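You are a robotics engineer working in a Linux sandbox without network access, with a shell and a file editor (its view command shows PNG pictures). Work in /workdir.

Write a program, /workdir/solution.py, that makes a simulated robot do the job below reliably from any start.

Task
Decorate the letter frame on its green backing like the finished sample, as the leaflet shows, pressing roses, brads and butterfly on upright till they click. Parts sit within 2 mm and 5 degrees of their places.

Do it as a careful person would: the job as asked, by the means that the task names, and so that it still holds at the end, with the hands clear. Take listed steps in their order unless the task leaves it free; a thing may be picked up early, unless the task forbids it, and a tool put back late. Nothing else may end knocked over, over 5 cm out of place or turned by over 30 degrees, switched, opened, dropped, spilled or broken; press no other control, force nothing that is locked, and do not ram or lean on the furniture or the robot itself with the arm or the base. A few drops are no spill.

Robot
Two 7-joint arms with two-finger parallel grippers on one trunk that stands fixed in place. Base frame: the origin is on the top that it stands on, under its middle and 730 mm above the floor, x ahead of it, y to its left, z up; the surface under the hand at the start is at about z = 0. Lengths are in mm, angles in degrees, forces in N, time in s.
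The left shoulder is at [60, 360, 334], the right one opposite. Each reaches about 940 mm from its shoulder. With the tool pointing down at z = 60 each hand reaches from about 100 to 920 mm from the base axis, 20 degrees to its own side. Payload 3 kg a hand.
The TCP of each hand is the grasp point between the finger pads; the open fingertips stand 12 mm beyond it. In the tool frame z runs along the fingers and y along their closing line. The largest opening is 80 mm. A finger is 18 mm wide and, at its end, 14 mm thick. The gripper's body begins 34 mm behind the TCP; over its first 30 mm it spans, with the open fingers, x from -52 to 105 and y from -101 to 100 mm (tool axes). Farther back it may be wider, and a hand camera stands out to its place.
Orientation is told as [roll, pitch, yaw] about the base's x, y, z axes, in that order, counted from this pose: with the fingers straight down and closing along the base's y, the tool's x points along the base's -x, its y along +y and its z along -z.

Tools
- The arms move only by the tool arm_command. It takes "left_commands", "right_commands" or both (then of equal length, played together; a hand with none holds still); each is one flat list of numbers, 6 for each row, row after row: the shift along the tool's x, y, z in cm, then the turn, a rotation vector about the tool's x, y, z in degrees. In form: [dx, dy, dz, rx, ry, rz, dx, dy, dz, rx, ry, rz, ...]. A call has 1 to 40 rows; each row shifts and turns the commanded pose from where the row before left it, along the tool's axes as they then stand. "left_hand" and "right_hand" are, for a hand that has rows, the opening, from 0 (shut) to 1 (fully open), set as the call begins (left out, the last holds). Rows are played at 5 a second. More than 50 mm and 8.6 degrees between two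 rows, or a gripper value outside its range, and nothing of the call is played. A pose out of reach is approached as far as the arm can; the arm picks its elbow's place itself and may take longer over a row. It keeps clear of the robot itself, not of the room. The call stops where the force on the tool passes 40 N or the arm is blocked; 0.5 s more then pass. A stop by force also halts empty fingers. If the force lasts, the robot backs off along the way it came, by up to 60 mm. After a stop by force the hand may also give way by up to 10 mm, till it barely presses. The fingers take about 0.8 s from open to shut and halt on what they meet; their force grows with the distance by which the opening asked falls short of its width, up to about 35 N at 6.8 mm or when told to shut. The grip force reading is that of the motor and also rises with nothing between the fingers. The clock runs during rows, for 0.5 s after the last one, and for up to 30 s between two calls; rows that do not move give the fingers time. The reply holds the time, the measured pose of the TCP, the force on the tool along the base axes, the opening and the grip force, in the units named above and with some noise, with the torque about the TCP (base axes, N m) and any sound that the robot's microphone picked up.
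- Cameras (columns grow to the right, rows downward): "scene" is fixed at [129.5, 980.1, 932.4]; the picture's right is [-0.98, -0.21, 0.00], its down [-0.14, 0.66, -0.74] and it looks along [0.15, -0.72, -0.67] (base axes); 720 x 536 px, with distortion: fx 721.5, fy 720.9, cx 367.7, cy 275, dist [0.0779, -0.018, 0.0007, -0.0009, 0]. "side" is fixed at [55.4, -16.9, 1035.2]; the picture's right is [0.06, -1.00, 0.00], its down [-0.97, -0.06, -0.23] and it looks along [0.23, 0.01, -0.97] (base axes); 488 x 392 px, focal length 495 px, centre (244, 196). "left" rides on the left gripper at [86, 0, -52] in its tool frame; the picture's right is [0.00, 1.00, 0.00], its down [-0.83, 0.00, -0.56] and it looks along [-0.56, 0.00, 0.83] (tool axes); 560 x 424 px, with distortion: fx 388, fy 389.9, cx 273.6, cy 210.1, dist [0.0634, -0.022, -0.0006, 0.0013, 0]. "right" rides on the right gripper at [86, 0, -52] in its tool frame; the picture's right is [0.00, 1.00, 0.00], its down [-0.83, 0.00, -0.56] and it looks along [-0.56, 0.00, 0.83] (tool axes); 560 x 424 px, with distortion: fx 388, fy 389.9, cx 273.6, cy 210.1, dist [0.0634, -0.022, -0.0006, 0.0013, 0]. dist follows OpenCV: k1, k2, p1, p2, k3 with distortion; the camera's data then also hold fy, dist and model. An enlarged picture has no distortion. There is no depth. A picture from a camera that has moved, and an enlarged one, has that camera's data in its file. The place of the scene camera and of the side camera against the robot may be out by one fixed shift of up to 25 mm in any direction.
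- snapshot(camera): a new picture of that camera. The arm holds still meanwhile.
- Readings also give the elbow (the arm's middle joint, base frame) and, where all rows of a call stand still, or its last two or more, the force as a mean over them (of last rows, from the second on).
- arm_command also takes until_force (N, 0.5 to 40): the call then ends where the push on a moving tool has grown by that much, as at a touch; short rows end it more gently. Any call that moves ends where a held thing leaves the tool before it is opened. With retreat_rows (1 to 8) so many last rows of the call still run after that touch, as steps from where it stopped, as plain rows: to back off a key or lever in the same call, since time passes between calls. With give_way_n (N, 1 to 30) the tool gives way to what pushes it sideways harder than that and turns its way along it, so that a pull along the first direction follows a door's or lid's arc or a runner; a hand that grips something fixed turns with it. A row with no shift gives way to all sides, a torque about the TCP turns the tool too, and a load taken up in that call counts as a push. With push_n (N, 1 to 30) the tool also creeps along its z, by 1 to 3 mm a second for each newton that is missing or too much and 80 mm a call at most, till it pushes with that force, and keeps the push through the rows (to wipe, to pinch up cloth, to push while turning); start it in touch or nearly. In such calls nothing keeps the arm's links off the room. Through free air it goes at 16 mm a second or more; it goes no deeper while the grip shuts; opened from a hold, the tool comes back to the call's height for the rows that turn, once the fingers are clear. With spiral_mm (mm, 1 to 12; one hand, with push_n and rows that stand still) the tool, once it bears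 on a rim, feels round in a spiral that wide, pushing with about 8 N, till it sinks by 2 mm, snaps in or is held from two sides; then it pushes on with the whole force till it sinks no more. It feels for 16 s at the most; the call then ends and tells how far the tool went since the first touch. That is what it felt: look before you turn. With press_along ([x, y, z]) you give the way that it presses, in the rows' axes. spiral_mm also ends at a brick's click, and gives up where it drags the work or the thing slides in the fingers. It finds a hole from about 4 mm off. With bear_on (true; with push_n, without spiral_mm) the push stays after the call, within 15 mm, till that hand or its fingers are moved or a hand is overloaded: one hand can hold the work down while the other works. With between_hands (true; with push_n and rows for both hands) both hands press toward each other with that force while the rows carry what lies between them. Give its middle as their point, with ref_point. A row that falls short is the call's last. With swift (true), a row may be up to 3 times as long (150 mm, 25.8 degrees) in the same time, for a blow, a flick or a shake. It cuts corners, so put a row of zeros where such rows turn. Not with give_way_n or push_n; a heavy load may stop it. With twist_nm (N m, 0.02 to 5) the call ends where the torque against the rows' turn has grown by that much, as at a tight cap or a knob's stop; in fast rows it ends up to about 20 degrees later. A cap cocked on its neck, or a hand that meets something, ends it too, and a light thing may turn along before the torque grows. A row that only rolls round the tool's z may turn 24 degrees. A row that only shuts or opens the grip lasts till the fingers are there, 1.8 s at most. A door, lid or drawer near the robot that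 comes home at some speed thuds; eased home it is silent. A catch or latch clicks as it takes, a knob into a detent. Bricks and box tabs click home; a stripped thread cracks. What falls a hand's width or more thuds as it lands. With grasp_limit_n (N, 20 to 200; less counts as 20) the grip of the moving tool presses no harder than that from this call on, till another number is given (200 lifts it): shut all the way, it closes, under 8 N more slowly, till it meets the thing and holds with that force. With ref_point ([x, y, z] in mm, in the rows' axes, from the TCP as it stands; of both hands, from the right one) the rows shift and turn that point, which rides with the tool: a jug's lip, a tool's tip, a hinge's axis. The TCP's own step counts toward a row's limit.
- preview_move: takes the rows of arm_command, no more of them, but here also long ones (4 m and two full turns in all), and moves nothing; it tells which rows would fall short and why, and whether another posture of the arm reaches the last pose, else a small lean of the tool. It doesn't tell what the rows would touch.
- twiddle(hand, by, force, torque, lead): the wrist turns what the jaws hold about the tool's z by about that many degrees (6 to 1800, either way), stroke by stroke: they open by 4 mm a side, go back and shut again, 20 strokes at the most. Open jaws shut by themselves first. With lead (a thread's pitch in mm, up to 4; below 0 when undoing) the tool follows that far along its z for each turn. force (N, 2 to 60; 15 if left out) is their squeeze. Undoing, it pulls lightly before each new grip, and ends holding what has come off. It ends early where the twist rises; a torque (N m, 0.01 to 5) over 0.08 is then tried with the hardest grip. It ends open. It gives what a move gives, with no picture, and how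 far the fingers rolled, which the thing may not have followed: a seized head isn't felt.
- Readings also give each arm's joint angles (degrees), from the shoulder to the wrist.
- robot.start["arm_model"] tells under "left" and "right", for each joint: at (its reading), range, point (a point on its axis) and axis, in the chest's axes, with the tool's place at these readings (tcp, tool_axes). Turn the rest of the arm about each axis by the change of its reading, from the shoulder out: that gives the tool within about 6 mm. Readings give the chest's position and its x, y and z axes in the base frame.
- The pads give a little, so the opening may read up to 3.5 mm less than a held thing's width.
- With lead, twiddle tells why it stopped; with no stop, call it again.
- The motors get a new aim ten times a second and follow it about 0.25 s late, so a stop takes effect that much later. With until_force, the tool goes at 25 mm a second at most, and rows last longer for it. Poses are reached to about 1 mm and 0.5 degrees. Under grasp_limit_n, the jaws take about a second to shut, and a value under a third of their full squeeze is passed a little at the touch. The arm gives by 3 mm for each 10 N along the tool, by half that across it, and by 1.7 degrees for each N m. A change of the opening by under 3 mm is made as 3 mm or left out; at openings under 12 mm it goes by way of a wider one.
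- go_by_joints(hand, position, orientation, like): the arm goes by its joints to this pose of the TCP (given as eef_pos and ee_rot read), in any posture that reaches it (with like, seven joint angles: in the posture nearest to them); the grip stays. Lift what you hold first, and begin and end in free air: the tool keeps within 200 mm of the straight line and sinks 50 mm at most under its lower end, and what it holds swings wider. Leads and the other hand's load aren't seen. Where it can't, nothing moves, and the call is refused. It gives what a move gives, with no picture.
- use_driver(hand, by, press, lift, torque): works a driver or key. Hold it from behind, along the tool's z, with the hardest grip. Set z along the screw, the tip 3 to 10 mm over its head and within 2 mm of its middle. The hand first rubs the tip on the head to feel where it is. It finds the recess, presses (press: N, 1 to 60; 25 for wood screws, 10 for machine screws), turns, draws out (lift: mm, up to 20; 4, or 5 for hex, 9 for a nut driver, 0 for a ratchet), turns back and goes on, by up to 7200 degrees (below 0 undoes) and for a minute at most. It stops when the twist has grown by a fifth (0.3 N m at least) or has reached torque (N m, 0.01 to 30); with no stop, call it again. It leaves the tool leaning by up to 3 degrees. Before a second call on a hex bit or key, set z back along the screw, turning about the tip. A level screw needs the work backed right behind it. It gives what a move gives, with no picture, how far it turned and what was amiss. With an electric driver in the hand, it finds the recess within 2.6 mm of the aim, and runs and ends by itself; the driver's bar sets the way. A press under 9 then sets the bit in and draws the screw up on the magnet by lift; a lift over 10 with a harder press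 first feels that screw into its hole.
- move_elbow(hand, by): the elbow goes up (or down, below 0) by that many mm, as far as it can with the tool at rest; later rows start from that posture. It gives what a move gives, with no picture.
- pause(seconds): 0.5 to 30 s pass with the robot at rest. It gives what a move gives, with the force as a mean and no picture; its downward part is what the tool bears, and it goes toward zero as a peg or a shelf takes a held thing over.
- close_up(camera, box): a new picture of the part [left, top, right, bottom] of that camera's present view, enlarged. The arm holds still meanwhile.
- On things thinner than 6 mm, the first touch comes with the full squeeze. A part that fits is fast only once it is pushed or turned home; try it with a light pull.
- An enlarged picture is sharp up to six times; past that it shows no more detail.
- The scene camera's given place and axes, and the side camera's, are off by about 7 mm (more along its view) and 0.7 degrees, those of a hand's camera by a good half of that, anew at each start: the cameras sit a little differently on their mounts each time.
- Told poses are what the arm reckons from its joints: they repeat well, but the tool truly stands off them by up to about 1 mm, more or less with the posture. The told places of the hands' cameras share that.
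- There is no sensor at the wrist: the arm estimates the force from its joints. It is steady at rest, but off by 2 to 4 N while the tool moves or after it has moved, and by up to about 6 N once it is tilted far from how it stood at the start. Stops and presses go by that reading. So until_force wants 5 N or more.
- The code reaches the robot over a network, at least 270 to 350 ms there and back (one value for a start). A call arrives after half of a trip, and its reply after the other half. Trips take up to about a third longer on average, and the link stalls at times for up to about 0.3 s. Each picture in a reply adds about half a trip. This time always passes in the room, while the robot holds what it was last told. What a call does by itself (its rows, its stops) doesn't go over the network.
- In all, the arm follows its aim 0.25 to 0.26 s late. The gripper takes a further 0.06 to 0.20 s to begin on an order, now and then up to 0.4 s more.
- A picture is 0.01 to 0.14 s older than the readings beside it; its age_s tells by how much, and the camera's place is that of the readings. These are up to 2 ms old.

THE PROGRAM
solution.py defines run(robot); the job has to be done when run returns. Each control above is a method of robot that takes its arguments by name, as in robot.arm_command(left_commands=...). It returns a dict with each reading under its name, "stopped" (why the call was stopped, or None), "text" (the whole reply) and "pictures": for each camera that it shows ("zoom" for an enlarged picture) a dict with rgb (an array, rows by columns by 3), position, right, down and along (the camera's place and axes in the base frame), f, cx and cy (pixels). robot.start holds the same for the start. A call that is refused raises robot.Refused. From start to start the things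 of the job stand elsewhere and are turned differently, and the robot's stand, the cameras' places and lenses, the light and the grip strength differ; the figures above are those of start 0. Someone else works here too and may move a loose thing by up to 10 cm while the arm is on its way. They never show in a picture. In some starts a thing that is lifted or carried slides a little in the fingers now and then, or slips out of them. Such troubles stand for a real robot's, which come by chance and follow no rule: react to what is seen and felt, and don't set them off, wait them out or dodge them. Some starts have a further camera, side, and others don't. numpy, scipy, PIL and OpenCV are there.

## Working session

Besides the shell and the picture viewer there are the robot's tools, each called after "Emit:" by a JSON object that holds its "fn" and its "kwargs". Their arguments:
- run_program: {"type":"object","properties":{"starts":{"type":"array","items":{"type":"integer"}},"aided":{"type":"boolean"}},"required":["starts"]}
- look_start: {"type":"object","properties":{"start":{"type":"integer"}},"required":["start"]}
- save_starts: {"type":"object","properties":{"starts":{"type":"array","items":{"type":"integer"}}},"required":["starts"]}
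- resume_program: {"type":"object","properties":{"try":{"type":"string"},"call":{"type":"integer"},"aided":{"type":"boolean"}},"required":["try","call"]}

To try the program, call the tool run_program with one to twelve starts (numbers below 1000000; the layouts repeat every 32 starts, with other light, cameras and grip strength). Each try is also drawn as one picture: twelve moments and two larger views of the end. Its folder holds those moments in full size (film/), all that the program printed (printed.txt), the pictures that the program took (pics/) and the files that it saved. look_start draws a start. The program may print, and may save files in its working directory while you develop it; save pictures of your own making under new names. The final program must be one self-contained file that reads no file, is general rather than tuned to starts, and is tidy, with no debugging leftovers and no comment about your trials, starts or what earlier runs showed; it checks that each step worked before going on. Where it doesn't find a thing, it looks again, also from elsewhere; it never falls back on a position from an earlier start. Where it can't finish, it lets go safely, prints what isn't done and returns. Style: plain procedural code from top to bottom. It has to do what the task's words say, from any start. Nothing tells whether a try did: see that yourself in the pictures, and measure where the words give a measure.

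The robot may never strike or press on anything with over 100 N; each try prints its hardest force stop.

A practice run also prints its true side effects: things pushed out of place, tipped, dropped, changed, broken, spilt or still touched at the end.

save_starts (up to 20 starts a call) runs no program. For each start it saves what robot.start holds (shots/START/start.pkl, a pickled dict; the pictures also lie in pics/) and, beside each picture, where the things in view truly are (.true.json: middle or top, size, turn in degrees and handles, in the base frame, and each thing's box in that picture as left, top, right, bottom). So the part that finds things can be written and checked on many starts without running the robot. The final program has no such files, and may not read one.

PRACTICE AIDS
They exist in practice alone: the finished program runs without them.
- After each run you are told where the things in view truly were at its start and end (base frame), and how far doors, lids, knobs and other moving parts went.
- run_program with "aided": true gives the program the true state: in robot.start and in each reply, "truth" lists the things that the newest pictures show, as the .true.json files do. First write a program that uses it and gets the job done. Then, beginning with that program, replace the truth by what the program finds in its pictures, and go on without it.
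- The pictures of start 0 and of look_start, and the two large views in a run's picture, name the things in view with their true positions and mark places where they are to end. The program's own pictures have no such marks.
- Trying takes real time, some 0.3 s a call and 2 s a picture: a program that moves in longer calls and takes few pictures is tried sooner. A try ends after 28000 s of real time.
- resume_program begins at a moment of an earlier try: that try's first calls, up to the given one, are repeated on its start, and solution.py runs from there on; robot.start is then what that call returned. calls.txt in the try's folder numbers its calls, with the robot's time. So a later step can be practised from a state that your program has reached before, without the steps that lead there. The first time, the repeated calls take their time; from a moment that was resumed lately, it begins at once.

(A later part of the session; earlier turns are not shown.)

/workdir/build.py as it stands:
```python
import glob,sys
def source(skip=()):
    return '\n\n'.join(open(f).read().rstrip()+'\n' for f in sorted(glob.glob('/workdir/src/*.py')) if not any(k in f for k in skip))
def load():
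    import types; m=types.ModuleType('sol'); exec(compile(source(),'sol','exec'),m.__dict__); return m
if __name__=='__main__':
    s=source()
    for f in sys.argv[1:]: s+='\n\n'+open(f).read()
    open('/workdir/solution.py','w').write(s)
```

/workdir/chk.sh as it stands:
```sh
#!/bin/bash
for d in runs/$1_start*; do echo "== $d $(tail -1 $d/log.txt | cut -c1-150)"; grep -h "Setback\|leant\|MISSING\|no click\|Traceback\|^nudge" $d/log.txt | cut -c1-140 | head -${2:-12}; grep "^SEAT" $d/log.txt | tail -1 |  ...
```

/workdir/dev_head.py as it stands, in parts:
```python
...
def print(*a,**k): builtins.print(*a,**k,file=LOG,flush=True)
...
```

```bash
cd /workdir && cat src/70_handling.py src/80_seating.py src/90_run.py
```

```text
# ---------------------------------------------------------------- picking up and laying down

# How firmly a held part is taken to keep its pose, in the tool's axes. One picture cannot tell x from z; parts slide along z.
FIRM_HOLD = [6, 1, 1, 1.5, 1.5, 1.5]
SOFT_HOLD = [6, 1, 1, 1.5, 1.5, 10]
LOOSE_HOLD = [0.7, 0.7, 0.7, 0.05, 0.05, 0.01]


def look_at(job, hand, part):
    """An enlarged picture of a part, in which the others count as hidden unless they lie lower on the work."""
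    others = [other for other in job.loose if other is not part] + [
        other for other in seated_parts(job)[1:] if other is not part and other.p[2] > part.p[2] - 4]
    return without(photograph(job, hand, middle_of(part), 2.4 * SHAPES[part.kind].radius + 30), others, 1.0)


def recognise(job, part, view):
    """Finds a part anew near its known place, in a picture from above."""
    point = grounded(job, middle_of(part))
    seen = spot_frame(view) if part.kind == "frame" else identify(view, [part.kind], point, 8)
    unmoved = guess_near(view, part.kind, part.p, part.R)
    if unmoved.share > 0.5 and unmoved.merit > (seen.merit if seen else 13):
        seen = unmoved
    if part.kind != "frame" and (not seen or seen.share < 0.6 or seen.off > 0.18):
        seen = max([guess for guess in (seen, identify(view, SMALL_KINDS, point, 8)) if guess], key=merit_of, default=None)
    if not seen or seen.kind != part.kind:
        lose(job, part, part.p)
        if seen:
            note_part(job, seen)
        raise Setback(f"the {part.kind} is not where it was seen")
    part.p, part.R = seen.p, seen.R


def settle(job, views, part):
    """Takes a part to lie flat where it nearly does so, unless it may be bridging the mat's edge."""
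    shape = SHAPES[part.kind]
    points = shape.cloud @ part.R.T + part.p
    levels = np.r_[level_at(job, points, 2), level_at(job, points, -2)]
    even = np.ptp(levels) == 0
    if levels.max() < 10 and tilt_of(part.R) < (13 if KINDS[part.kind].waist else 6 * even):
        R = levelled(part.R)
        level = levels[np.argmin(abs(levels - (middle_of(part) - R @ shape.middle)[2]))]
        p = resting(shape, R, np.r_[middle_of(part)[:2], level])
        part.p, part.R, _ = refine(views, shape, p, R, [0, 0, 5 if even or abs(level - part.p[2]) < 2 else 0.1, 50, 50, 0], FINE_STEPS)


def rise(job, hand):
    """Takes a hand that is low down back up to where it can swing freely."""
    p, R = pose(job, hand)
    legs = []
    if p[2] < 62:
        p = p + 25 * (UP if job.held else way_out(R))
        legs.append((p, R, 60))
    if p[2] < 125:
        p = p + way_out(R) * (145 - p[2]) / way_out(R)[2] - 15 * R[:, 0]
        for way in (legs + [(p, R, 150)], legs):
            if way and arm_stays_clear(job, hand, way):
                slide(job, hand, way, 1)
                break
        if pose(job, hand)[0][2] < 90:
            reach_by_joints(job, hand, p, R, joints_now(job, hand))


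def leads_on(job, earlier, plan):
    """Whether the hand can go straight on to a plan's grip from where it stands for an earlier one."""
    legs = [(plan.p + height * way_out(plan.R), plan.R, 25) for height in (HOVER, 0)]
    leads = alike(earlier, plan.hand, plan, 25) and arm_stays_clear(job, plan.hand, legs)
    if not leads and alike(earlier, plan.hand, plan, 25):
        job.failures.append(plan)
    return leads


def approach(job, part, seat):
    """Brings a hand over a part, measures how it lies, and gives the plan for gripping it."""
    plan = best_plan(job, part, seat)
    for liking in (5, 15, 30, 50):
        hand, job.trying = plan.hand, plan
        go_to(job, hand, station(plan.p, plan.R), plan.R, plan.posture)
        if KINDS[part.kind].soft:
            play(job, hand, [STILL] * 5, 80)
        views = [look_at(job, hand, part)]
        recognise(job, part, views[0])
        plan = best_plan(job, part, seat, plan, liking)
        if leads_on(job, job.trying, plan):
            move(job, hand, plan.p + HOVER * way_out(plan.R), plan.R, opening=round(plan.width + 9))
            views.append(look_at(job, hand, part))
            part.share = measure(views, part)
            if min(appraise(view, part.kind, part.p, part.R).share for view in views) < 0.3:
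                lose(job, part, part.p)
                raise Setback(f"the {part.kind} does not show as it should")
            settle(job, views, part)
            plan, job.trying = best_plan(job, part, seat, plan, liking + 6), plan
            if leads_on(job, job.trying, plan):
                return plan
            rise(job, hand)
    raise Setback(f"there is no settled way to grip the {part.kind}")


def nudge_clear(job, part):
    """Pushes a part away from an arm's foot with the side of a finger, and looks where it has got to."""
    rise(job, job.hand)
    nudge = best_nudge(job, part)
    go_to(job, nudge.hand, station(nudge.p, nudge.R), nudge.R, nudge.posture)
    recognise(job, part, look_at(job, nudge.hand, part))
    nudge = best_nudge(job, part)
    hand, p, R, lay_at = nudge.hand, nudge.p, nudge.R, middle_of(part)
    go_to(job, hand, station(p, R), R, nudge.posture)
    move(job, hand, p + HOVER * way_out(R), R, opening=nudge.opening)
    descend(job, hand, [(p + 6 * way_out(R), R, 25), (p, R, 15)], 1.5)
    reached = pose(job, hand)[0]
    if norm(reached - p) < 4:
        slide(job, hand, [(nudge.end + max(reached[2] - p[2], 0) * UP, R, 15)], until_force=15)
        part.p = part.p + (pose(job, hand)[0] - reached) * [0.9, 0.9, 0]
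        slide(job, hand, [(pose(job, hand)[0] - 3 * unit(nudge.end - p), R, 15)])
    draw_back(job, hand)
    play(job, hand, [STILL] * 4, 80)
    rise(job, hand)
    recognise(job, part, look_at(job, hand, part))
    if norm((middle_of(part) - lay_at)[:2]) < 6:
        job.failures.append(nudge)


def follow_hand(job):
    """Keeps the pose of the held part up to date."""
    p, R = pose(job, job.hand)
    job.held.p, job.held.R = p + R @ job.held.hold[0], R @ job.held.hold[1]


def load_balls(part):
    """Balls, in the tool's axes, that cover a held part."""
    shape = SHAPES[part.kind]
    cells = np.unique(np.rint(np.r_[shape.cloud, shape.top[:, :3]][:, :2] / 24), axis=0) * 24
    centres = np.c_[cells, np.full(len(cells), shape.middle[2])] @ part.hold[1].T + part.hold[0]
    return np.c_[np.full(len(cells), 7), centres, np.full(len(cells), 16)]


def firm_hold(part):
    return SOFT_HOLD if KINDS[part.kind].soft else FIRM_HOLD


def shape_in_hand(job):
    """The held part's form; a soft one is squashed along the closing line."""
    part, shape = job.held, SHAPES[job.held.kind]
    if not KINDS[part.kind].soft:
        return shape
    line = part.hold[1][1]
    squash = np.eye(3) - np.clip(1 - opening_now(job, job.hand) / part.width, 0, 0.3) * np.outer(line, line)
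    return SimpleNamespace(**{**vars(shape), "cloud": shape.cloud @ squash, "top": np.c_[shape.top[:, :3] @ squash, shape.top[:, 3:]]})


def sense_hold(job, firmness, share_before=0.0):
    """Looks at the part in the fingers and learns how it sits there; gives how far it has shifted and tipped.

    If it has moved or shows worse than before, it is looked for as having slid or swung between the pads.
    """
    part, shape = job.held, shape_in_hand(job)
    follow_hand(job)
    view = photograph(job, job.hand, middle_of(part), 2.2 * shape.radius + 20)
    tcp, axes = view.tool

    def fit(firmness, drop=0, pitch=0):
        swung = twist(pitch * axes[:, 1])
        p, R, share = refine([view], shape, tcp + swung @ (part.p - tcp) - drop * UP, swung @ part.R, firmness, axes=axes)
        return SimpleNamespace(p=p, R=R, share=share, shift=norm(p + R @ shape.middle - middle_of(part)))

    best = fit(firmness)
    if best.share < max(share_before - 0.12, 0.4) or share_before and best.shift > 1:
        slid = [best] + [fit(firmness, drop) for drop in (-3, 3, 6)]
        swung = [fit(LOOSE_HOLD, drop, pitch) for drop in (-3, 0, 3, 6) for pitch in (0, -14, 14)]
        best = (slid + swung)[np.argmax([fit.share + 0.06 for fit in slid] + [fit.share for fit in swung])]
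    if KINDS[part.kind].soft and best.share < 0.45 and appraise(view, part.kind, part.p, part.R).off > 0.35:
        give_up_load(job)
    tipped = tilt_of(part.R.T @ best.R)
    if best.share > 0.3:
        part.p, part.R = best.p, best.R
    part.hold, part.share = held_as(part, tcp, axes), best.share
    return best.shift, tipped


def shut_gently(job, hand, width):
    """Shuts the fingers to a width, and a millimetre further each time till they feel a soft part; tells whether they do.

    The jaws make no step under 3 mm, so they open a little between two tries.
    """
    for opening in round(width) - np.arange(4):
        play(job, hand, [STILL] * 7, opening, grasp_limit_n=25)
        for _ in range(3):
            play(job, hand, [STILL])
            if job.now[hand + "_finger_force"] > 0.35:
                return True
        play(job, hand, [STILL] * 4, opening + 5)
    return False


def grasp(job, part, plan):
    """Grips a part as planned, and learns how it sits in the fingers."""
    hand, spec, job.trying = plan.hand, KINDS[part.kind], plan
    legs = [(plan.p + HOVER * way_out(plan.R), plan.R, 25), (plan.p + 6 * way_out(plan.R), plan.R, 25), (plan.p, plan.R, 15)]
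    touched = descend(job, hand, legs, 1.5, opening=round(plan.width + 9))
    if norm(pose(job, hand)[0] - plan.p) > 3:
        raise Setback(f"the fingers did not get down to the {part.kind}")
    if touched:
        slide(job, hand, [(pose(job, hand)[0] + 0.8 * UP, plan.R, 25)])
    if spec.soft:
        holds, part.width = shut_gently(job, hand, plan.width - spec.squeeze), plan.width
    else:
        squeeze = spec.squeeze if plan.square or spec.waist else 7.5
        play(job, hand, [STILL] * 7, plan.width - squeeze, grasp_limit_n=spec.force)
        part.width, may_roll = opening_now(job, hand) + 1.3, spec.waist and not plan.square
        holds = part.width > 7.5 and job.now[hand + "_finger_force"] > 1 and (may_roll or abs(part.width - plan.width) < 4.5)
    if not holds:
        raise Setback(f"the fingers did not close on the {part.kind} as they should")
    part.grip = opening_now(job, hand)
    p, R = pose(job, hand)
    part.p = part.p + R[:, 1] * ((p - plan.p) @ R[:, 1])
    job.held, part.hold = part, held_as(part, p, R)
    sense_hold(job, firm_hold(part) if plan.square else LOOSE_HOLD)
    job.load[hand] = load_balls(part)


def lift_off(job):
    """Lifts the gripped part. A soft one is held too lightly to feel, so a look has to tell whether it came along."""
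    rise(job, job.hand)
    if KINDS[job.held.kind].soft:
        sense_hold(job, SOFT_HOLD, job.held.share)
    job.trying = None


def release(job):
    """Opens the fingers a little and draws them away from the part."""
    hand, part = job.hand, job.held
    follow_hand(job)
    job.held, job.load[hand] = None, NO_LOAD
    play(job, hand, [STILL] * 3, max(part.width + 5, opening_now(job, hand) + 5))
    draw_back(job, hand)


def draw_back(job, hand):
    """Draws the fingers straight out from a part, up to about the height of hovering."""
    p, R = pose(job, hand)
    slide(job, hand, [(p + 24 * way_out(R), R, 40), (p + (HOVER + 5) * way_out(R), R, 130)], 1)
    job.aim[hand] = pose(job, hand)


def hard_to_hold(part):
    """Whether a flat, rigid part lies off the mat by an arm's foot, where the fingertips only just catch it."""
    spec = KINDS[part.kind]
    return not spec.waist and not spec.soft and part.p[2] < 5 and foot_distance(middle_of(part)) < 70


def ease_onto_mat(job):
    """Carries the held part onto the mat so low that it would come to no harm if it slipped."""
    hand, (p, R) = job.hand, pose(job, job.hand)
    goal = way_onto_mat(job, hand, job.held)
    level = max(p[2], goal[2]) + 3.5
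    slide(job, hand, [(np.r_[p[:2], level], R, 25), (np.r_[goal[:2], level], R, 60)])
    descend(job, hand, [(goal, R, 12)], 2.5)
    job.trying = None
    release(job)
    rise(job, hand)


def lay_down(job):
    """Lays the held part on a free spot of the mat, as upright as the grip allows."""
    hand, part = job.hand, job.held
    play(job, hand, [STILL])
    sense_hold(job, LOOSE_HOLD, part.share)
    p, R, posture = way_to_lay_down(job, hand, part)
    go_to(job, hand, station(p, R), R, posture)
    move(job, hand, p + HOVER * UP, R)
    descend(job, hand, [(p + 10 * UP, R, 25), (p, R, 12)], 2.5)
    release(job)
    rise(job, hand)
# ---------------------------------------------------------------- setting parts on their pegs

FEELING = np.r_[[(0, 0)], circle(1.4, count=6)[[0, 3, 1, 4, 2, 5]], circle(2.6, count=6) @ turn(2, 30)[:2, :2]]


def look_past_load(job):
    follow_hand(job)
    return without(photograph(job, job.hand), [job.held], 3.0)


def turn_from_seat(job, seat, part):
    return wrap(heading(seat_pose(job, seat)[1].T @ part.R[:, 0]), KINDS[part.kind].period)


def misplacement(job, seat, part):
    """How far a part is from its seat: sideways, in height at its worst point, and in turn."""
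    p, cloud = seat_pose(job, seat)[0], SHAPES[part.kind].cloud
    heights = (cloud @ part.R.T + part.p - p)[:, 2] - cloud[:, 2]
    return norm((middle_of(part) - p)[:2]), abs(heights).max(), abs(turn_from_seat(job, seat, part))


def in_place(job, seat, part, turn_allowed=3.8):
    aside, height, turned = misplacement(job, seat, part)
    return aside < 3 and height < 3.5 and turned < turn_allowed


def lower_onto_pegs(job, seat, p, R):
    """Lowers the held part onto its pegs; while it stands on top of them, lifts it and tries a little to the side."""
    hand, play_room = job.hand, 3.2 if KINDS[seat.kind].press else 2.6
    depth = -0.3 if seat.kind == "letter" else 0.8
    for offset in FEELING:
        goal = p + np.r_[offset, 0]
        legs = [(goal + (seat.rise + 3.5) * UP, R, 25), (goal - depth * UP, R, 10)]
        if offset.any():
            slide(job, hand, [(job.aim[hand][0] + 3 * UP, R, 15), legs.pop(0)])
        if not descend(job, hand, legs, play_room + depth) or pose(job, hand)[0][2] - p[2] < play_room:
            return
    raise Setback(f"the {seat.kind} does not find its pegs")


def thread_onto_peg(job, seat, p, R):
    """Lowers a soft part onto its peg. It is held too lightly to feel a miss, so a look part way down has to tell."""
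    hand, part, share = job.hand, job.held, job.held.share
    descend(job, hand, [(p + (seat.rise + 3.5) * UP, R, 25), (p + (seat.rise - 3.3) * UP, R, 8)], 1.5, rest=1)
    shift, tipped = sense_hold(job, SOFT_HOLD, share)
    if pose(job, hand)[0][2] - p[2] > seat.rise - 1.3 or shift > 1.9 or tipped > 9 or part.share < max(share - 0.25, 0.3):
        raise Setback(f"the {seat.kind} has missed its peg")
    descend(job, hand, [(p - 0.8 * UP, R, 10)], 4)


def press_home(job, hand, deepest, hardest):
    """Presses straight down, a little harder each time, till there is a click or the tool sinks too deep; then eases off.

    The arm bends aside under load, so its aim follows the sideways force that builds up.
    """
    (start, R), first = job.aim[hand], job.now[hand + "_wrist_force"]
    while not job.clicked and pose(job, hand)[0][2] > deepest:
        p, force = job.aim[hand][0], job.now[hand + "_wrist_force"]
        step = np.r_[0.12 * np.subtract(force, first)[:2], -np.clip(0.3 * (hardest - force[2]), 1, 3)]
        if force[2] > hardest - 1 or norm(force) > 36 or norm(p + step - pose(job, hand)[0]) > 19 or slide(job, hand, [(p + step, R, 8)], 2):
            break
    slide(job, hand, [(np.r_[start[:2], max(pose(job, hand)[0][2] - 1.3, job.aim[hand][0][2])], R, 20)], 1)


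def inspect(job, seat, part):
    """Measures a part that was just let go, from close by and from above, first of all as sitting on its seat."""
    views = [look_at(job, job.hand, part)]
    rise(job, job.hand)
    views.append(look_at(job, job.hand, part))
    p, R, _ = refine(views, SHAPES[part.kind], seat_pose(job, seat)[0], levelled(part.R), [0.3, 0.3, 0.5, 0.3, 0.3, 0.02], FINE_STEPS)
    seated = np.mean([appraise(view, part.kind, p, R).share for view in views])
    part.share = measure(views, part)
    if seated > part.share - 0.05:
        part.p, part.R, part.share = p, R, seated


def mount(job, seat, turns):
    """Carries the held part to its seat, sets it on its pegs and looks how it sits."""
    hand, part = job.hand, job.held

    def goal():
        p, R = seat_pose(job, seat)
        return tool_for(part.hold, p, R @ turns)

    p, R = goal()
    posture = reach_cost(job, hand, p, R, part.width, joints_now(job, hand))[1]
    if posture is None:
        raise Setback(f"the seat of the {part.kind} is out of reach with this grip")
    go_to(job, hand, station(p, R), R, posture)
    views = [look_past_load(job)]
    locate_work(job, views, 3)
    p, R = goal()
    move(job, hand, p + HOVER * UP, R)
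    views.append(look_past_load(job))
    if not locate_work(job, views, 1.5) and part.kind != "frame":
        job.work_in_doubt = True
        raise Setback("the frame does not show where it should be")
    share = part.share
    if sense_hold(job, firm_hold(part), share)[1] > 7 or part.share < max(share - 0.25, 0.3):
        raise Setback(f"the {part.kind} has slid in the fingers")
    p, R = goal()
    (thread_onto_peg if KINDS[part.kind].soft else lower_onto_pegs)(job, seat, p, R)
    if KINDS[part.kind].press == "held":
        press_home(job, hand, min(p[2] - 0.6, pose(job, hand)[0][2] - 1.5), 30)
    release(job)
    inspect(job, seat, part)


def turn_on_peg(job, seat):
    """Turns the held part, which sits on its peg, the right way round, and looks how it then sits."""
    part, (p, R) = job.held, pose(job, job.hand)
    spin = turn(2, -turn_from_seat(job, seat, part))
    slide(job, job.hand, [(part.p + spin @ (p - part.p), spin @ R, 10)], 2)
    release(job)
    inspect(job, seat, part)


def press_from_above(job, seat, part):
    """Presses a part that sits on its peg with the shut fingertips, and looks how it then sits."""
    hand, R = job.hand, tool_axes(heading(-pose(job, job.hand)[1][:, 0]))
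    p = np.r_[middle_of(part)[:2], seat_pose(job, seat)[0][2] + SHAPES[part.kind].cloud[:, 2].max() + FINGERTIP]
    move(job, hand, p + 25 * UP, R, opening=0)
    descend(job, hand, [(p + 6 * UP, R, 25), (p - 3 * UP, R, 8)], 7)
    press_home(job, hand, p[2] - 9, 36)
    draw_back(job, hand)
    play(job, hand, [STILL] * 3, 50)
    inspect(job, seat, part)
# ---------------------------------------------------------------- the job

def new_job(robot):
    """All that the program knows and learns."""
    pictures = robot.start["pictures"]
    job = SimpleNamespace(
        robot=robot, now=robot.start, random=np.random.default_rng(0), hand="left", held=None, trying=None,
        fixed_cameras=[pictures[name]["position"] for name in ("scene", "side") if name in pictures],
        backing=SimpleNamespace(kind="backing", p=np.array([350.0, 110, 14]), R=turn(2, -90)),
        seats=[SimpleNamespace(kind=kind, base=base, place=np.array(place, float), rise=rise, part=None, detours=0, nudges=0, flaw=None)
               for kind, base, place, rise in DESIGN],
        loose=[], failures=[], calibrated=[], lost_at=None, clicked=False, work_in_doubt=False,
        lens={hand: {key: pictures[hand][key] for key in ("f", "cx", "cy")} for hand in HANDS},
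        load={hand: NO_LOAD for hand in HANDS}, fix={hand: np.zeros(6) for hand in HANDS},
        cast={hand: np.zeros(2) for hand in HANDS}, bias={hand: np.zeros(3) for hand in HANDS})
    job.aim = {hand: pose(job, hand) for hand in HANDS}
    return job


def attempt(step, *arguments, tries=2):
    """Runs a step until it comes off, a few times at most; tells whether it did."""
    for _ in range(tries):
        try:
            step(*arguments)
            return True
        except Setback as trouble:
            print(f"Setback: {trouble}")
    return False


def free_hand(job):
    """Gets the working hand clear, and lays down what it still holds."""
    if not job.held and opening_now(job, job.hand) < 70:
        play(job, job.hand, [STILL] * 3, opening_now(job, job.hand) + 8)
    rise(job, job.hand)
    if job.held:
        lay_down(job)


def set_down_here(job):
    """Lowers the held part straight down till it touches, and lets go."""
    p, R = pose(job, job.hand)
    descend(job, job.hand, [(p - min(p[2] - 12, 190) * UP, R, 25)], 2.5)
    release(job)
    rise(job, job.hand)


def recover(job):
    """After a setback: remembers the grip that failed, frees the hand, and finds the work again if need be."""
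    if job.trying:
        job.failures.append(job.trying)
        job.trying = None
    if not attempt(free_hand, job, tries=3) and job.held:
        attempt(set_down_here, job, tries=1)
    if job.work_in_doubt:
        job.work_in_doubt = not attempt(find_work, job)


def advance(job, seat, part):
    """Takes a loose part to its seat, or to a free spot where it will lie better; tells whether it now sits."""
    clicks = KINDS[seat.kind].press
    plan = None if hemmed_in(job, part, seat, 140) else approach(job, part, seat)
    if not plan or hemmed_in(job, part, seat, 55):
        seat.nudges += 1
        nudge_clear(job, part)
        return False
    if not in_place(job, seat, part) and not (job.clicked and misplacement(job, seat, part)[0] < 4):
        grasp(job, part, plan)
        if (clicks or part.kind == "collar") and in_place(job, seat, part, 15):
            turn_on_peg(job, seat)
        elif plan.turns is None and hard_to_hold(part) and not seat.detours:
            seat.detours += 1
            ease_onto_mat(job)
            return False
        else:
            lift_off(job)
            if plan.turns is None:
                seat.detours += 1
                lay_down(job)
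                return False
            mount(job, seat, plan.turns)
    for _ in range(2):
        if clicks and not job.clicked and part.share > 0.3 and in_place(job, seat, part):
            press_from_above(job, seat, part)
    if not (clicks and job.clicked or part.share > 0.3 and in_place(job, seat, part)):
        raise Setback(f"the {part.kind} does not sit on its pegs")
    if clicks and not job.clicked:
        seat.flaw = "gave no click"
    elif misplacement(job, seat, part)[2] > 5:
        seat.flaw = "seems to sit turned"
    return True


def fill(job, seat):
    """Gets a part onto one seat, looking for it and trying anew as needed."""
    job.clicked = False
    for _ in range(14):
        part = loose_part(job, seat.kind)
        if not part:
            return
        try:
            if advance(job, seat, part):
                forget(job, part)
                part.p, part.R = seat_pose(job, seat)[0], levelled(part.R)
                seat.part, job.trying = part, None
                rise(job, job.hand)
                return
        except Setback as trouble:
            print(f"Setback: {trouble}")
            recover(job)


def check_seat(job, seat, turn_allowed):
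    """Looks at a seated part from above, and counts it as loose again if it is no longer in place."""
    hand = stand_to_see(job, job.calibrated, seat.part.p, NEARER)[0]
    locate_work(job, [photograph(job, hand)], 3)
    view, (p, R) = look_at(job, hand, seat.part), seat_pose(job, seat)
    seen = max((guess_near(view, seat.kind, p, R @ turn(2, spin)) for spin in (0, -10, 10)), key=merit_of)
    aside, _, turned = misplacement(job, seat, seen)
    if seen.share < 0.3 or aside > 3.5 or turned > turn_allowed:
        lose(job, seat.part, seen.p)
        seat.part = None
        if seen.share > 0.6:
            note_part(job, seen)


def set_right(job, seats, turn_allowed):
    """Checks parts that only rest on their pegs, since every click shakes the work, and puts back any that has moved."""
    for seat in seats:
        if seat.part and attempt(check_seat, job, seat, turn_allowed) and not seat.part:
            fill(job, seat)


def decorate(job):
    """Fills the seats in the leaflet's order, each only when all that lies under it is there."""
    fill(job, job.seats[0])
    if not job.seats[0].part:
        return
    for seat in job.seats[1:]:
        collars = [other for other in job.seats if other.kind == "collar" and norm(other.place + 8 * UP - seat.place) < 1]
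        set_right(job, collars, 4.2)
        if all(collar.part for collar in collars):
            fill(job, seat)
    set_right(job, job.seats[1:4], 8)


def run(robot):
    job = new_job(robot)
    if attempt(find_backing, job):
        for hand in HANDS:
            if attempt(calibrate_hand, job, hand):
                sweep(job, hand)
    if job.calibrated:
        decorate(job)
    for hand in HANDS:
        attempt(park, job, hand)
    flaws = [f"the {seat.kind} at {seat.place[:2].tolist()} {seat.flaw if seat.part else 'is missing'}"
             for seat in job.seats if seat.flaw or not seat.part]
    print("Not done: " + "; ".join(flaws) if flaws else "All parts are in place.")
```

```bash
cd /workdir && for s in 385 396 392; do echo == $s; python3 - <<EOF
import json,glob
fs=sorted(glob.glob('runs/043_start$s/pics/*.json'))
print(len(fs),fs[:5])
for f in fs[:4]:
    d=json.load(open(f)); print(f,{k:d[k] for k in d if k in('position','along')})
EOF
done; cat runs/043_start385/printed.txt; cat runs/043_start392/printed.txt
```

```text
== 385
302 ['runs/043_start385/pics/000_left.json', 'runs/043_start385/pics/000_right.json', 'runs/043_start385/pics/000_scene.json', 'runs/043_start385/pics/000_side.json', 'runs/043_start385/pics/006_zoom.json']
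runs/043_start385/pics/000_left.json {'position': [425.0, -88.3, 361.8], 'along': [0.5628, 0.0006, -0.8267]}
runs/043_start385/pics/000_right.json {'position': [241.0, -485.6, 332.7], 'along': [0.5628, 0.0006, -0.8266]}
runs/043_start385/pics/000_scene.json {'position': [459.8, -253.3, 1027.2], 'along': [-0.1969, -0.0163, -0.9803]}
runs/043_start385/pics/000_side.json {'position': [-39.8, 315.1, 760.0], 'along': [0.3657, -0.5611, -0.7426]}
== 396
260 ['runs/043_start396/pics/000_left.json', 'runs/043_start396/pics/000_right.json', 'runs/043_start396/pics/000_scene.json', 'runs/043_start396/pics/000_side.json', 'runs/043_start396/pics/005_zoom.json']
runs/043_start396/pics/000_left.json {'position': [468.8, -77.1, 311.6], 'along': [0.5641, 0.0002, -0.8256]}
runs/043_start396/pics/000_right.json {'position': [352.6, -472.6, 297.1], 'along': [0.5624, 0.0004, -0.8269]}
runs/043_start396/pics/000_scene.json {'position': [-45.6, 424.6, 713.1], 'along': [0.3368, -0.6615, -0.6701]}
runs/043_start396/pics/000_side.json {'position': [100.8, 140.4, 1343.0], 'along': [0.0748, -0.2533, -0.9645]}
== 392
281 ['runs/043_start392/pics/000_left.json', 'runs/043_start392/pics/000_right.json', 'runs/043_start392/pics/000_scene.json', 'runs/043_start392/pics/000_side.json', 'runs/043_start392/pics/004_zoom.json']
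runs/043_start392/pics/000_left.json {'position': [428.2, -6.4, 392.4], 'along': [0.5605, -0.0004, -0.8281]}
runs/043_start392/pics/000_right.json {'position': [361.6, -465.7, 401.8], 'along': [0.5618, -0.0008, -0.8272]}
runs/043_start392/pics/000_scene.json {'position': [463.4, 507.7, 745.0], 'along': [-0.2491, -0.6788, -0.6908]}
runs/043_start392/pics/000_side.json {'position': [19.1, -136.5, 1059.4], 'along': [0.2009, -0.0099, -0.9796]}
Setback: the long swirl has slipped out of the fingers
Setback: the letter has slipped out of the fingers
Setback: the arm was stopped on its way
Setback: the arm was stopped on its way
Setback: the collar has slipped out of the fingers
Setback: the arm was stopped on its way
Setback: the arm was stopped on its way
Setback: the arm was stopped on its way
Setback: the arm was stopped on its way
Setback: the arm was stopped on its way
Setback: the collar has slipped out of the fingers
Setback: the teal rose has slipped out of the fingers
All parts are in place.
Setback: the collar has missed its peg
Setback: the collar has missed its peg
Setback: the collar has missed its peg
Setback: the collar has slipped out of the fingers
All parts are in place.
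```

```bash
cd /workdir && cat montage.py; python3 montage.py /tmp/m.png 2 0.9 runs/043_start385/pics/000_scene.png runs/043_start385/pics/000_side.png runs/043_start396/pics/000_scene.png runs/043_start396/pics/000_side.png; python3 - <<'EOF'
import json,glob,os
for s in range(32):
    ds=[d for d in glob.glob('shots/*') if int(os.path.basename(d))%32==s]
    for d in ds:
        o=[]
        for c in('scene','side'):
            for f in glob.glob(f'{d}/pics/*{c}.json'):
                if 'true' in f: continue
                o.append((c,json.load(open(f))['position']))
        print(d,o)
EOF
```

```text
import sys,cv2,numpy as np
def montage(ims,cols,scale=1.0):
    ims=[cv2.resize(i,None,fx=scale,fy=scale,interpolation=cv2.INTER_AREA if scale<1 else cv2.INTER_CUBIC) for i in ims]
    h=max(i.shape[0] for i in ims);w=max(i.shape[1] for i in ims)
    rows=(len(ims)+cols-1)//cols
    o=np.zeros((rows*h,cols*w,3),np.uint8)
    for k,i in enumerate(ims):
        if i.ndim==2:i=cv2.cvtColor(i,cv2.COLOR_GRAY2BGR)
        o[k//cols*h:k//cols*h+i.shape[0],k%cols*w:k%cols*w+i.shape[1]]=i
    return o
if __name__=='__main__':
    out,cols,scale=sys.argv[1],int(sys.argv[2]),float(sys.argv[3])
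    cv2.imwrite(out,montage([cv2.imread(f) for f in sys.argv[4:]],cols,scale))
shots/0 [('scene', [129.5, 980.1, 932.4]), ('side', [55.4, -16.9, 1035.2])]
shots/96 [('scene', [222.0, 624.6, 775.1]), ('side', [-40.3, 62.3, 966.6])]
shots/1 [('scene', [86.4, -175.2, 1017.9]), ('side', [287.0, 622.7, 427.6])]
shots/2 [('scene', [443.5, 628.9, 692.9]), ('side', [-33.5, -40.4, 1049.7])]
shots/3 [('scene', [199.9, 794.6, 712.3]), ('side', [11.0, 30.3, 1083.4])]
shots/4 [('scene', [469.0, 817.0, 646.6]), ('side', [-34.3, 63.6, 999.1])]
shots/5 [('scene', [599.0, 680.0, 688.7]), ('side', [-124.0, 64.0, 1050.6])]
shots/101 [('scene', [-83.5, -1.9, 862.2]), ('side', [126.6, 13.2, 1069.9])]
shots/70 [('scene', [74.5, -182.0, 1068.2]), ('side', [602.1, 600.0, 628.8])]
shots/6 [('scene', [161.8, 666.0, 675.7]), ('side', [16.5, -74.3, 1046.1])]
shots/7 [('scene', [273.3, 842.1, 765.8]), ('side', [71.2, -26.9, 1055.1])]
shots/8 [('scene', [454.2, 608.9, 662.4]), ('side', [-106.6, 157.1, 1360.1])]
shots/9 [('scene', [193.4, 757.2, 773.0]), ('side', [17.2, 122.2, 1024.4])]
shots/74 [('scene', [6.1, 103.8, 1036.3]), ('side', [413.0, -300.2, 1371.1])]
shots/10 [('scene', [51.8, 42.7, 1041.3]), ('side', [505.7, 215.0, 1381.0])]
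shots/11 [('scene', [318.3, 596.4, 734.9]), ('side', [-25.2, -20.8, 1051.2])]
shots/12 [('scene', [-84.8, 315.0, 819.8]), ('side', [-111.0, -304.4, 1358.2])]
shots/13 [('scene', [-96.3, 298.2, 878.2]), ('side', [443.9, -59.3, 1054.8])]
shots/14 [('scene', [-178.3, 292.4, 741.0]), ('side', [-38.0, 72.3, 1339.5])]
shots/15 [('scene', [471.2, 389.6, 813.2]), ('side', [47.8, -68.9, 1026.0])]
shots/16 [('scene', [259.2, 747.4, 613.7]), ('side', [89.1, 96.2, 1019.1])]
shots/17 [('scene', [169.2, 704.4, 686.8]), ('side', [-36.2, -93.4, 1010.9])]
shots/18 [('scene', [247.6, 658.6, 714.4]), ('side', [-92.0, 48.5, 988.5])]
shots/19 [('scene', [103.8, 795.5, 687.8]), ('side', [-72.8, 63.5, 1000.5])]
shots/20 [('scene', [37.3, -100.1, 1050.7]), ('side', [330.3, 501.6, 1382.0])]
shots/21 [('scene', [238.6, 807.2, 779.7]), ('side', [-77.6, -39.5, 1058.7])]
shots/22 [('scene', [370.3, 471.0, 890.9]), ('side', [-39.8, -10.2, 1025.0])]
shots/23 [('scene', [407.1, 720.1, 722.6]), ('side', [-59.7, 188.0, 1038.3])]
shots/24 [('scene', [50.9, 57.0, 1121.4]), ('side', [226.4, 732.0, 848.9])]
shots/25 [('scene', [162.4, 750.6, 383.1]), ('side', [-112.1, 113.7, 1334.5])]
shots/26 [('scene', [256.3, 1066.2, 968.7]), ('side', [62.9, 34.6, 1036.9])]
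shots/27 [('scene', [463.4, 619.2, 834.4]), ('side', [-109.1, -70.9, 1349.8])]
shots/28 [('scene', [110.1, 761.7, 714.6]), ('side', [-78.7, 69.8, 1029.7])]
shots/29 [('scene', [348.5, 614.8, 680.2]), ('side', [98.1, -193.0, 1054.4])]
shots/30 [('scene', [221.1, 905.5, 713.1]), ('side', [88.8, 74.3, 1096.2])]
shots/31 [('scene', [452.7, 597.5, 603.6]), ('side', [67.4, 24.0, 992.3])]
```

View /tmp/m.png

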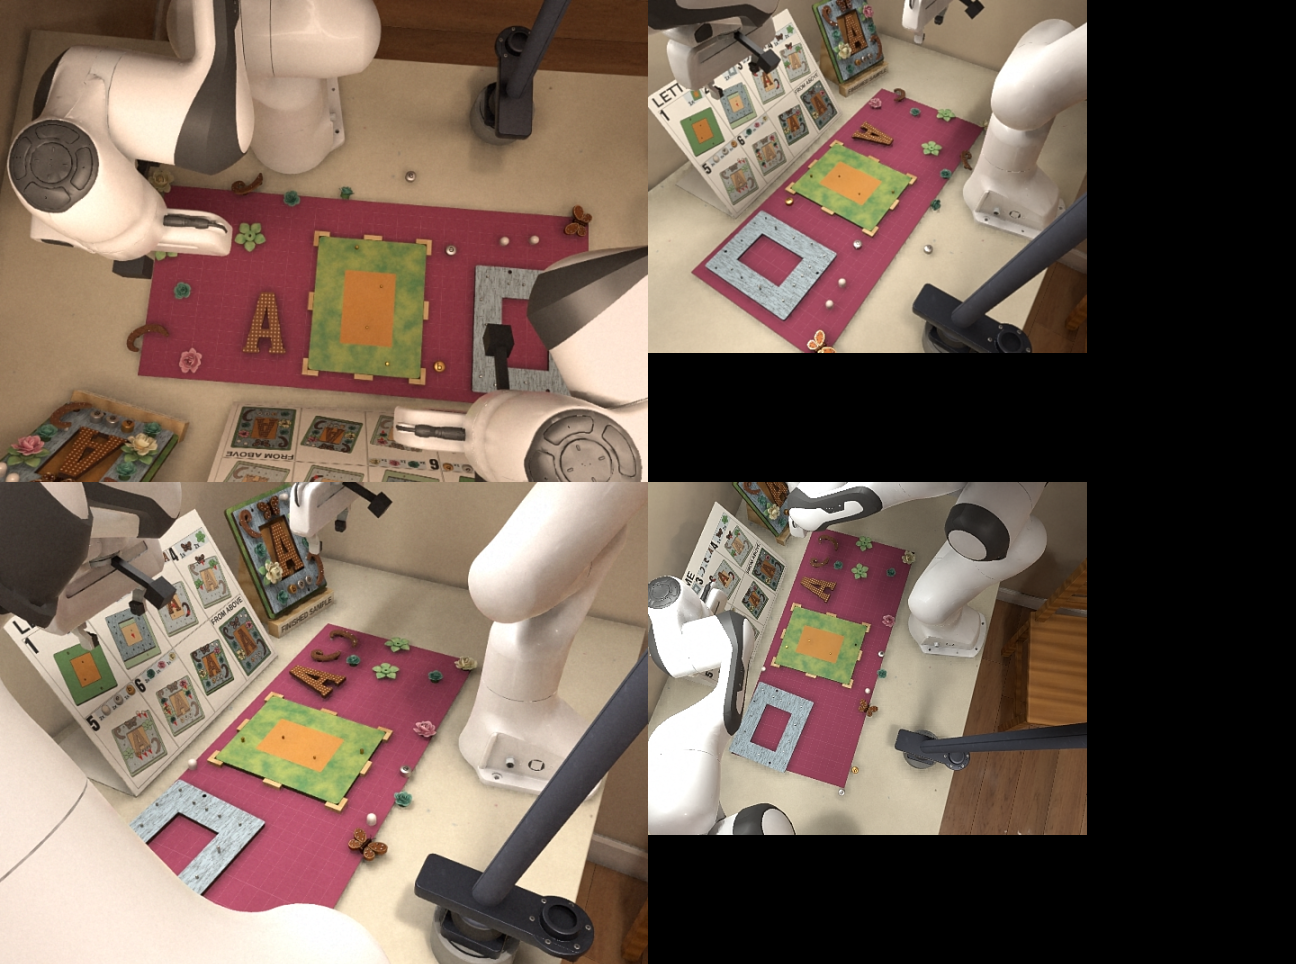

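```bash
cd /workdir && awk '{print $4}' runs/043_start396/calls.txt | sort | uniq -c; awk 'NF>4' runs/043_start396/calls.txt | head; python3 build.py dev_head.py
```

```text
    442 arm_command
    256 close_up
    158 go_by_joints
```

Emit:
{"fn": "run_program", "kwargs": {"starts": [385,392,396]}}

```text
start 385: the program ran to its end; ended at 1387 s after 782 calls; force stops 0; side effects: none; picture: runs/044_start385/film.png
truly, at the start (base frame, mm): crackled frame middle [370.0, 50.0, 17.0], turned -90.0 degrees; dotted letter middle [391.0, -369.0, 13.0], turned 93.0 degrees; curled swirl middle [160.0, -425.0, 8.0], turned -161.0 degrees; long swirl middle [427.0, -559.0, 8.0], turned -149.0 degrees; leaf collar middle [250.0, -413.0, 10.0], turned -67.0 degrees; leaf collar middle [276.0, -548.0, 10.0], turned 127.0 degrees; cream frame rose middle [166.0, -571.0, 11.0], turned -80.0 degrees; pink frame rose middle [461.0, -483.0, 16.0], turned 5.0 degrees; teal frame rose middle [179.0, -348.0, 15.0], turned -180.0 degrees; teal frame rose middle [350.0, -510.0, 15.0], turned 80.0 degrees; teal frame rose middle [160.0, -256.0, 11.0], turned -83.0 degrees; bronze butterfly middle [182.0, 135.0, 13.0], turned 159.0 degrees; brass letter brad middle [438.0, -85.0, 12.0], turned 88.0 degrees; steel letter brad middle [120.0, -147.0, 6.0], turned 120.0 degrees; steel letter brad middle [246.0, -74.0, 12.0], turned -97.0 degrees; pearl brad middle [217.0, 63.0, 14.0], turned -115.0 degrees
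truly, at the end (base frame, mm): crackled frame middle [351.0, -206.0, 25.0], turned -90.0 degrees; dotted letter middle [354.0, -205.0, 21.0], turned -90.0 degrees; curled swirl middle [421.0, -143.0, 27.0], turned -89.0 degrees; long swirl middle [291.0, -269.0, 27.0], turned -90.0 degrees; leaf collar middle [389.0, -267.0, 26.0], turned -162.0 degrees; leaf collar middle [327.0, -146.0, 26.0], turned -18.0 degrees; cream frame rose middle [325.0, -146.0, 41.0], turned -90.0 degrees; pink frame rose middle [391.0, -266.0, 40.0], turned -90.0 degrees; teal frame rose middle [346.0, -269.0, 31.0], turned -90.0 degrees; teal frame rose middle [372.0, -144.0, 31.0], turned -90.0 degrees; teal frame rose middle [273.0, -151.0, 31.0], turned -90.0 degrees; bronze butterfly middle [433.0, -206.0, 29.0], turned -90.0 degrees; brass letter brad middle [276.0, -186.0, 28.0], turned -90.0 degrees; steel letter brad middle [276.0, -210.0, 28.0], turned -89.0 degrees; steel letter brad middle [276.0, -234.0, 28.0], turned -92.0 degrees; pearl brad middle [440.0, -253.0, 30.0], turned -134.0 degrees

start 392: the program ran to its end; ended at 1447 s after 869 calls; force stops 0; side effects: none; picture: runs/044_start392/film.png
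truly, at the start (base frame, mm): crackled frame middle [173.0, 158.0, 15.0], turned 95.0 degrees; dotted letter middle [418.0, -370.0, 13.0], turned -98.0 degrees; curled swirl middle [444.0, -489.0, 11.0], turned -42.0 degrees; long swirl middle [196.0, -532.0, 11.0], turned -89.0 degrees; leaf collar middle [316.0, -418.0, 10.0], turned -119.0 degrees; leaf collar middle [167.0, -164.0, 9.0], turned 70.0 degrees; cream frame rose middle [292.0, -501.0, 16.0], turned 35.0 degrees; pink frame rose middle [203.0, -280.0, 16.0], turned 160.0 degrees; teal frame rose middle [317.0, -321.0, 15.0], turned -89.0 degrees; teal frame rose middle [204.0, -228.0, 15.0], turned 2.0 degrees; teal frame rose middle [174.0, -470.0, 15.0], turned 86.0 degrees; bronze butterfly middle [223.0, -47.0, 13.0], turned -116.0 degrees; brass letter brad middle [191.0, -107.0, 12.0], turned 106.0 degrees; steel letter brad middle [293.0, -66.0, 12.0], turned -33.0 degrees; steel letter brad middle [234.0, 33.0, 12.0], turned -44.0 degrees; pearl brad middle [159.0, -44.0, 8.0], turned -3.0 degrees
truly, at the end (base frame, mm): crackled frame middle [350.0, -206.0, 25.0], turned -90.0 degrees; dotted letter middle [354.0, -206.0, 21.0], turned -90.0 degrees; curled swirl middle [420.0, -144.0, 27.0], turned -89.0 degrees; long swirl middle [290.0, -268.0, 27.0], turned -89.0 degrees; leaf collar middle [388.0, -267.0, 26.0], turned -161.0 degrees; leaf collar middle [326.0, -147.0, 26.0], turned -18.0 degrees; cream frame rose middle [324.0, -146.0, 41.0], turned -90.0 degrees; pink frame rose middle [390.0, -266.0, 40.0], turned -90.0 degrees; teal frame rose middle [345.0, -269.0, 31.0], turned -90.0 degrees; teal frame rose middle [371.0, -144.0, 31.0], turned -90.0 degrees; teal frame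 rose middle [272.0, -151.0, 31.0], turned -90.0 degrees; bronze butterfly middle [432.0, -206.0, 29.0], turned -90.0 degrees; brass letter brad middle [275.0, -186.0, 28.0], turned -91.0 degrees; steel letter brad middle [275.0, -210.0, 28.0], turned -87.0 degrees; steel letter brad middle [275.0, -234.0, 28.0], turned -87.0 degrees; pearl brad middle [439.0, -253.0, 30.0], turned 66.0 degrees

start 396: the program ran to its end; ended at 1459 s after 878 calls; force stops 0; side effects: none; picture: runs/044_start396/film.png
truly, at the start (base frame, mm): crackled frame middle [408.0, 55.0, 17.0], turned -5.0 degrees; dotted letter middle [418.0, -370.0, 13.0], turned -98.0 degrees; curled swirl middle [436.0, -449.0, 11.0], turned -78.0 degrees; long swirl middle [428.0, -521.0, 11.0], turned -100.0 degrees; leaf collar middle [323.0, -550.0, 10.0], turned -122.0 degrees; leaf collar middle [311.0, -457.0, 10.0], turned -65.0 degrees; cream frame rose middle [182.0, -536.0, 16.0], turned -179.0 degrees; pink frame rose middle [184.0, -328.0, 16.0], turned 4.0 degrees; teal frame rose middle [377.0, -454.0, 15.0], turned 174.0 degrees; teal frame rose middle [160.0, -173.0, 9.0], turned 98.0 degrees; teal frame rose middle [220.0, -475.0, 15.0], turned 10.0 degrees; bronze butterfly middle [172.0, -66.0, 13.0], turned 167.0 degrees; brass letter brad middle [155.0, 102.0, 6.0], turned -142.0 degrees; steel letter brad middle [178.0, -227.0, 12.0], turned -12.0 degrees; steel letter brad middle [173.0, 167.0, 6.0], turned -14.0 degrees; pearl brad middle [185.0, -114.0, 14.0], turned 161.0 degrees
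truly, at the end (base frame, mm): crackled frame middle [351.0, -206.0, 25.0], turned -90.0 degrees; dotted letter middle [354.0, -206.0, 21.0], turned -90.0 degrees; curled swirl middle [421.0, -144.0, 27.0], turned -90.0 degrees; long swirl middle [290.0, -269.0, 27.0], turned -90.0 degrees; leaf collar middle [325.0, -148.0, 26.0], turned -90.0 degrees; leaf collar middle [393.0, -264.0, 26.0], turned 54.0 degrees; cream frame rose middle [325.0, -146.0, 41.0], turned -90.0 degrees; pink frame rose middle [391.0, -266.0, 40.0], turned -90.0 degrees; teal frame rose middle [273.0, -151.0, 31.0], turned -90.0 degrees; teal frame rose middle [372.0, -144.0, 31.0], turned -90.0 degrees; teal frame rose middle [346.0, -269.0, 31.0], turned -90.0 degrees; bronze butterfly middle [433.0, -206.0, 29.0], turned -90.0 degrees; brass letter brad middle [276.0, -186.0, 28.0], turned -90.0 degrees; steel letter brad middle [276.0, -234.0, 28.0], turned -88.0 degrees; steel letter brad middle [276.0, -210.0, 28.0], turned -88.0 degrees; pearl brad middle [429.0, -276.0, 31.0], turned -127.0 degrees
```

```bash
cd /workdir && ./chk.sh 044 20; grep -n "STOP" runs/044_start385/log.txt | grep -v "changed by" | cut -c1-400 | head -20
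```

```text
== runs/044_start385 All parts are in place.
Setback: the long swirl has slipped out of the fingers
nudge teal rose [167.5,-258.1,6.0] yaw -83.6 tilt 64.0 left [161.0,-231.5,15.7] [160.9,-186.5,15.7] o 80 yaw 0 lean 42 cost 5.6
nudge teal rose [168.4,-257.8,9.1] yaw -84.6 tilt 64.7 left [155.8,-229.9,18.9] [144.1,-186.5,18.9] o 80 yaw 15 lean 45 cost 5.4
 t 1366.9
== runs/044_start392 All parts are in place.
Setback: the collar does not show as it should
Setback: the collar has missed its peg
Setback: the fingers did not close on the collar as they should
Setback: the collar has slipped out of the fingers
Setback: the collar has missed its peg
 t 1427.9
== runs/044_start396 Not done: the pearl at [70.0, 78.0] gave no click
Setback: the collar has missed its peg
Setback: the collar has missed its peg
SEAT pearl [70.0,78.0,8.0] t 701.2 real 1476 cpu 62 call 427 OK [0.0,0.0,0.0] yaw 0.1 tilt 0.0 [0.0,0.0,0.1] s0.89 gave no click
Setback: the cream rose does not sit on its pegs
Not done: the pearl at [70.0, 78.0] gave no click
 t 1437.3
200:  [184] t359.4 arm l [405.0,4.2,123.4] [-0.2,-0.1,48.2] F[0.1,-0.3,-0.7] o0.0/21.3   stopped in row 7 (left hand): the held thing left the tool; the commanded pose is now the measured one STOP
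```

```bash
cd /workdir && grep -n "stopped on its way" runs/044_start*/log.txt; grep -n "SEAT pearl" runs/044_start396/log.txt
```

```text
484:SEAT pearl [70.0,78.0,8.0] t 701.2 real 1476 cpu 62 call 427 OK [0.0,0.0,0.0] yaw 0.1 tilt 0.0 [0.0,0.0,0.1] s0.89 gave no click
518:SEAT pearl [47.0,89.0,8.0] t 743.7 real 1626 cpu 64 call 454 OK [0.0,0.0,0.0] yaw 0.2 tilt 0.0 [0.0,0.0,0.2] s0.85 
```

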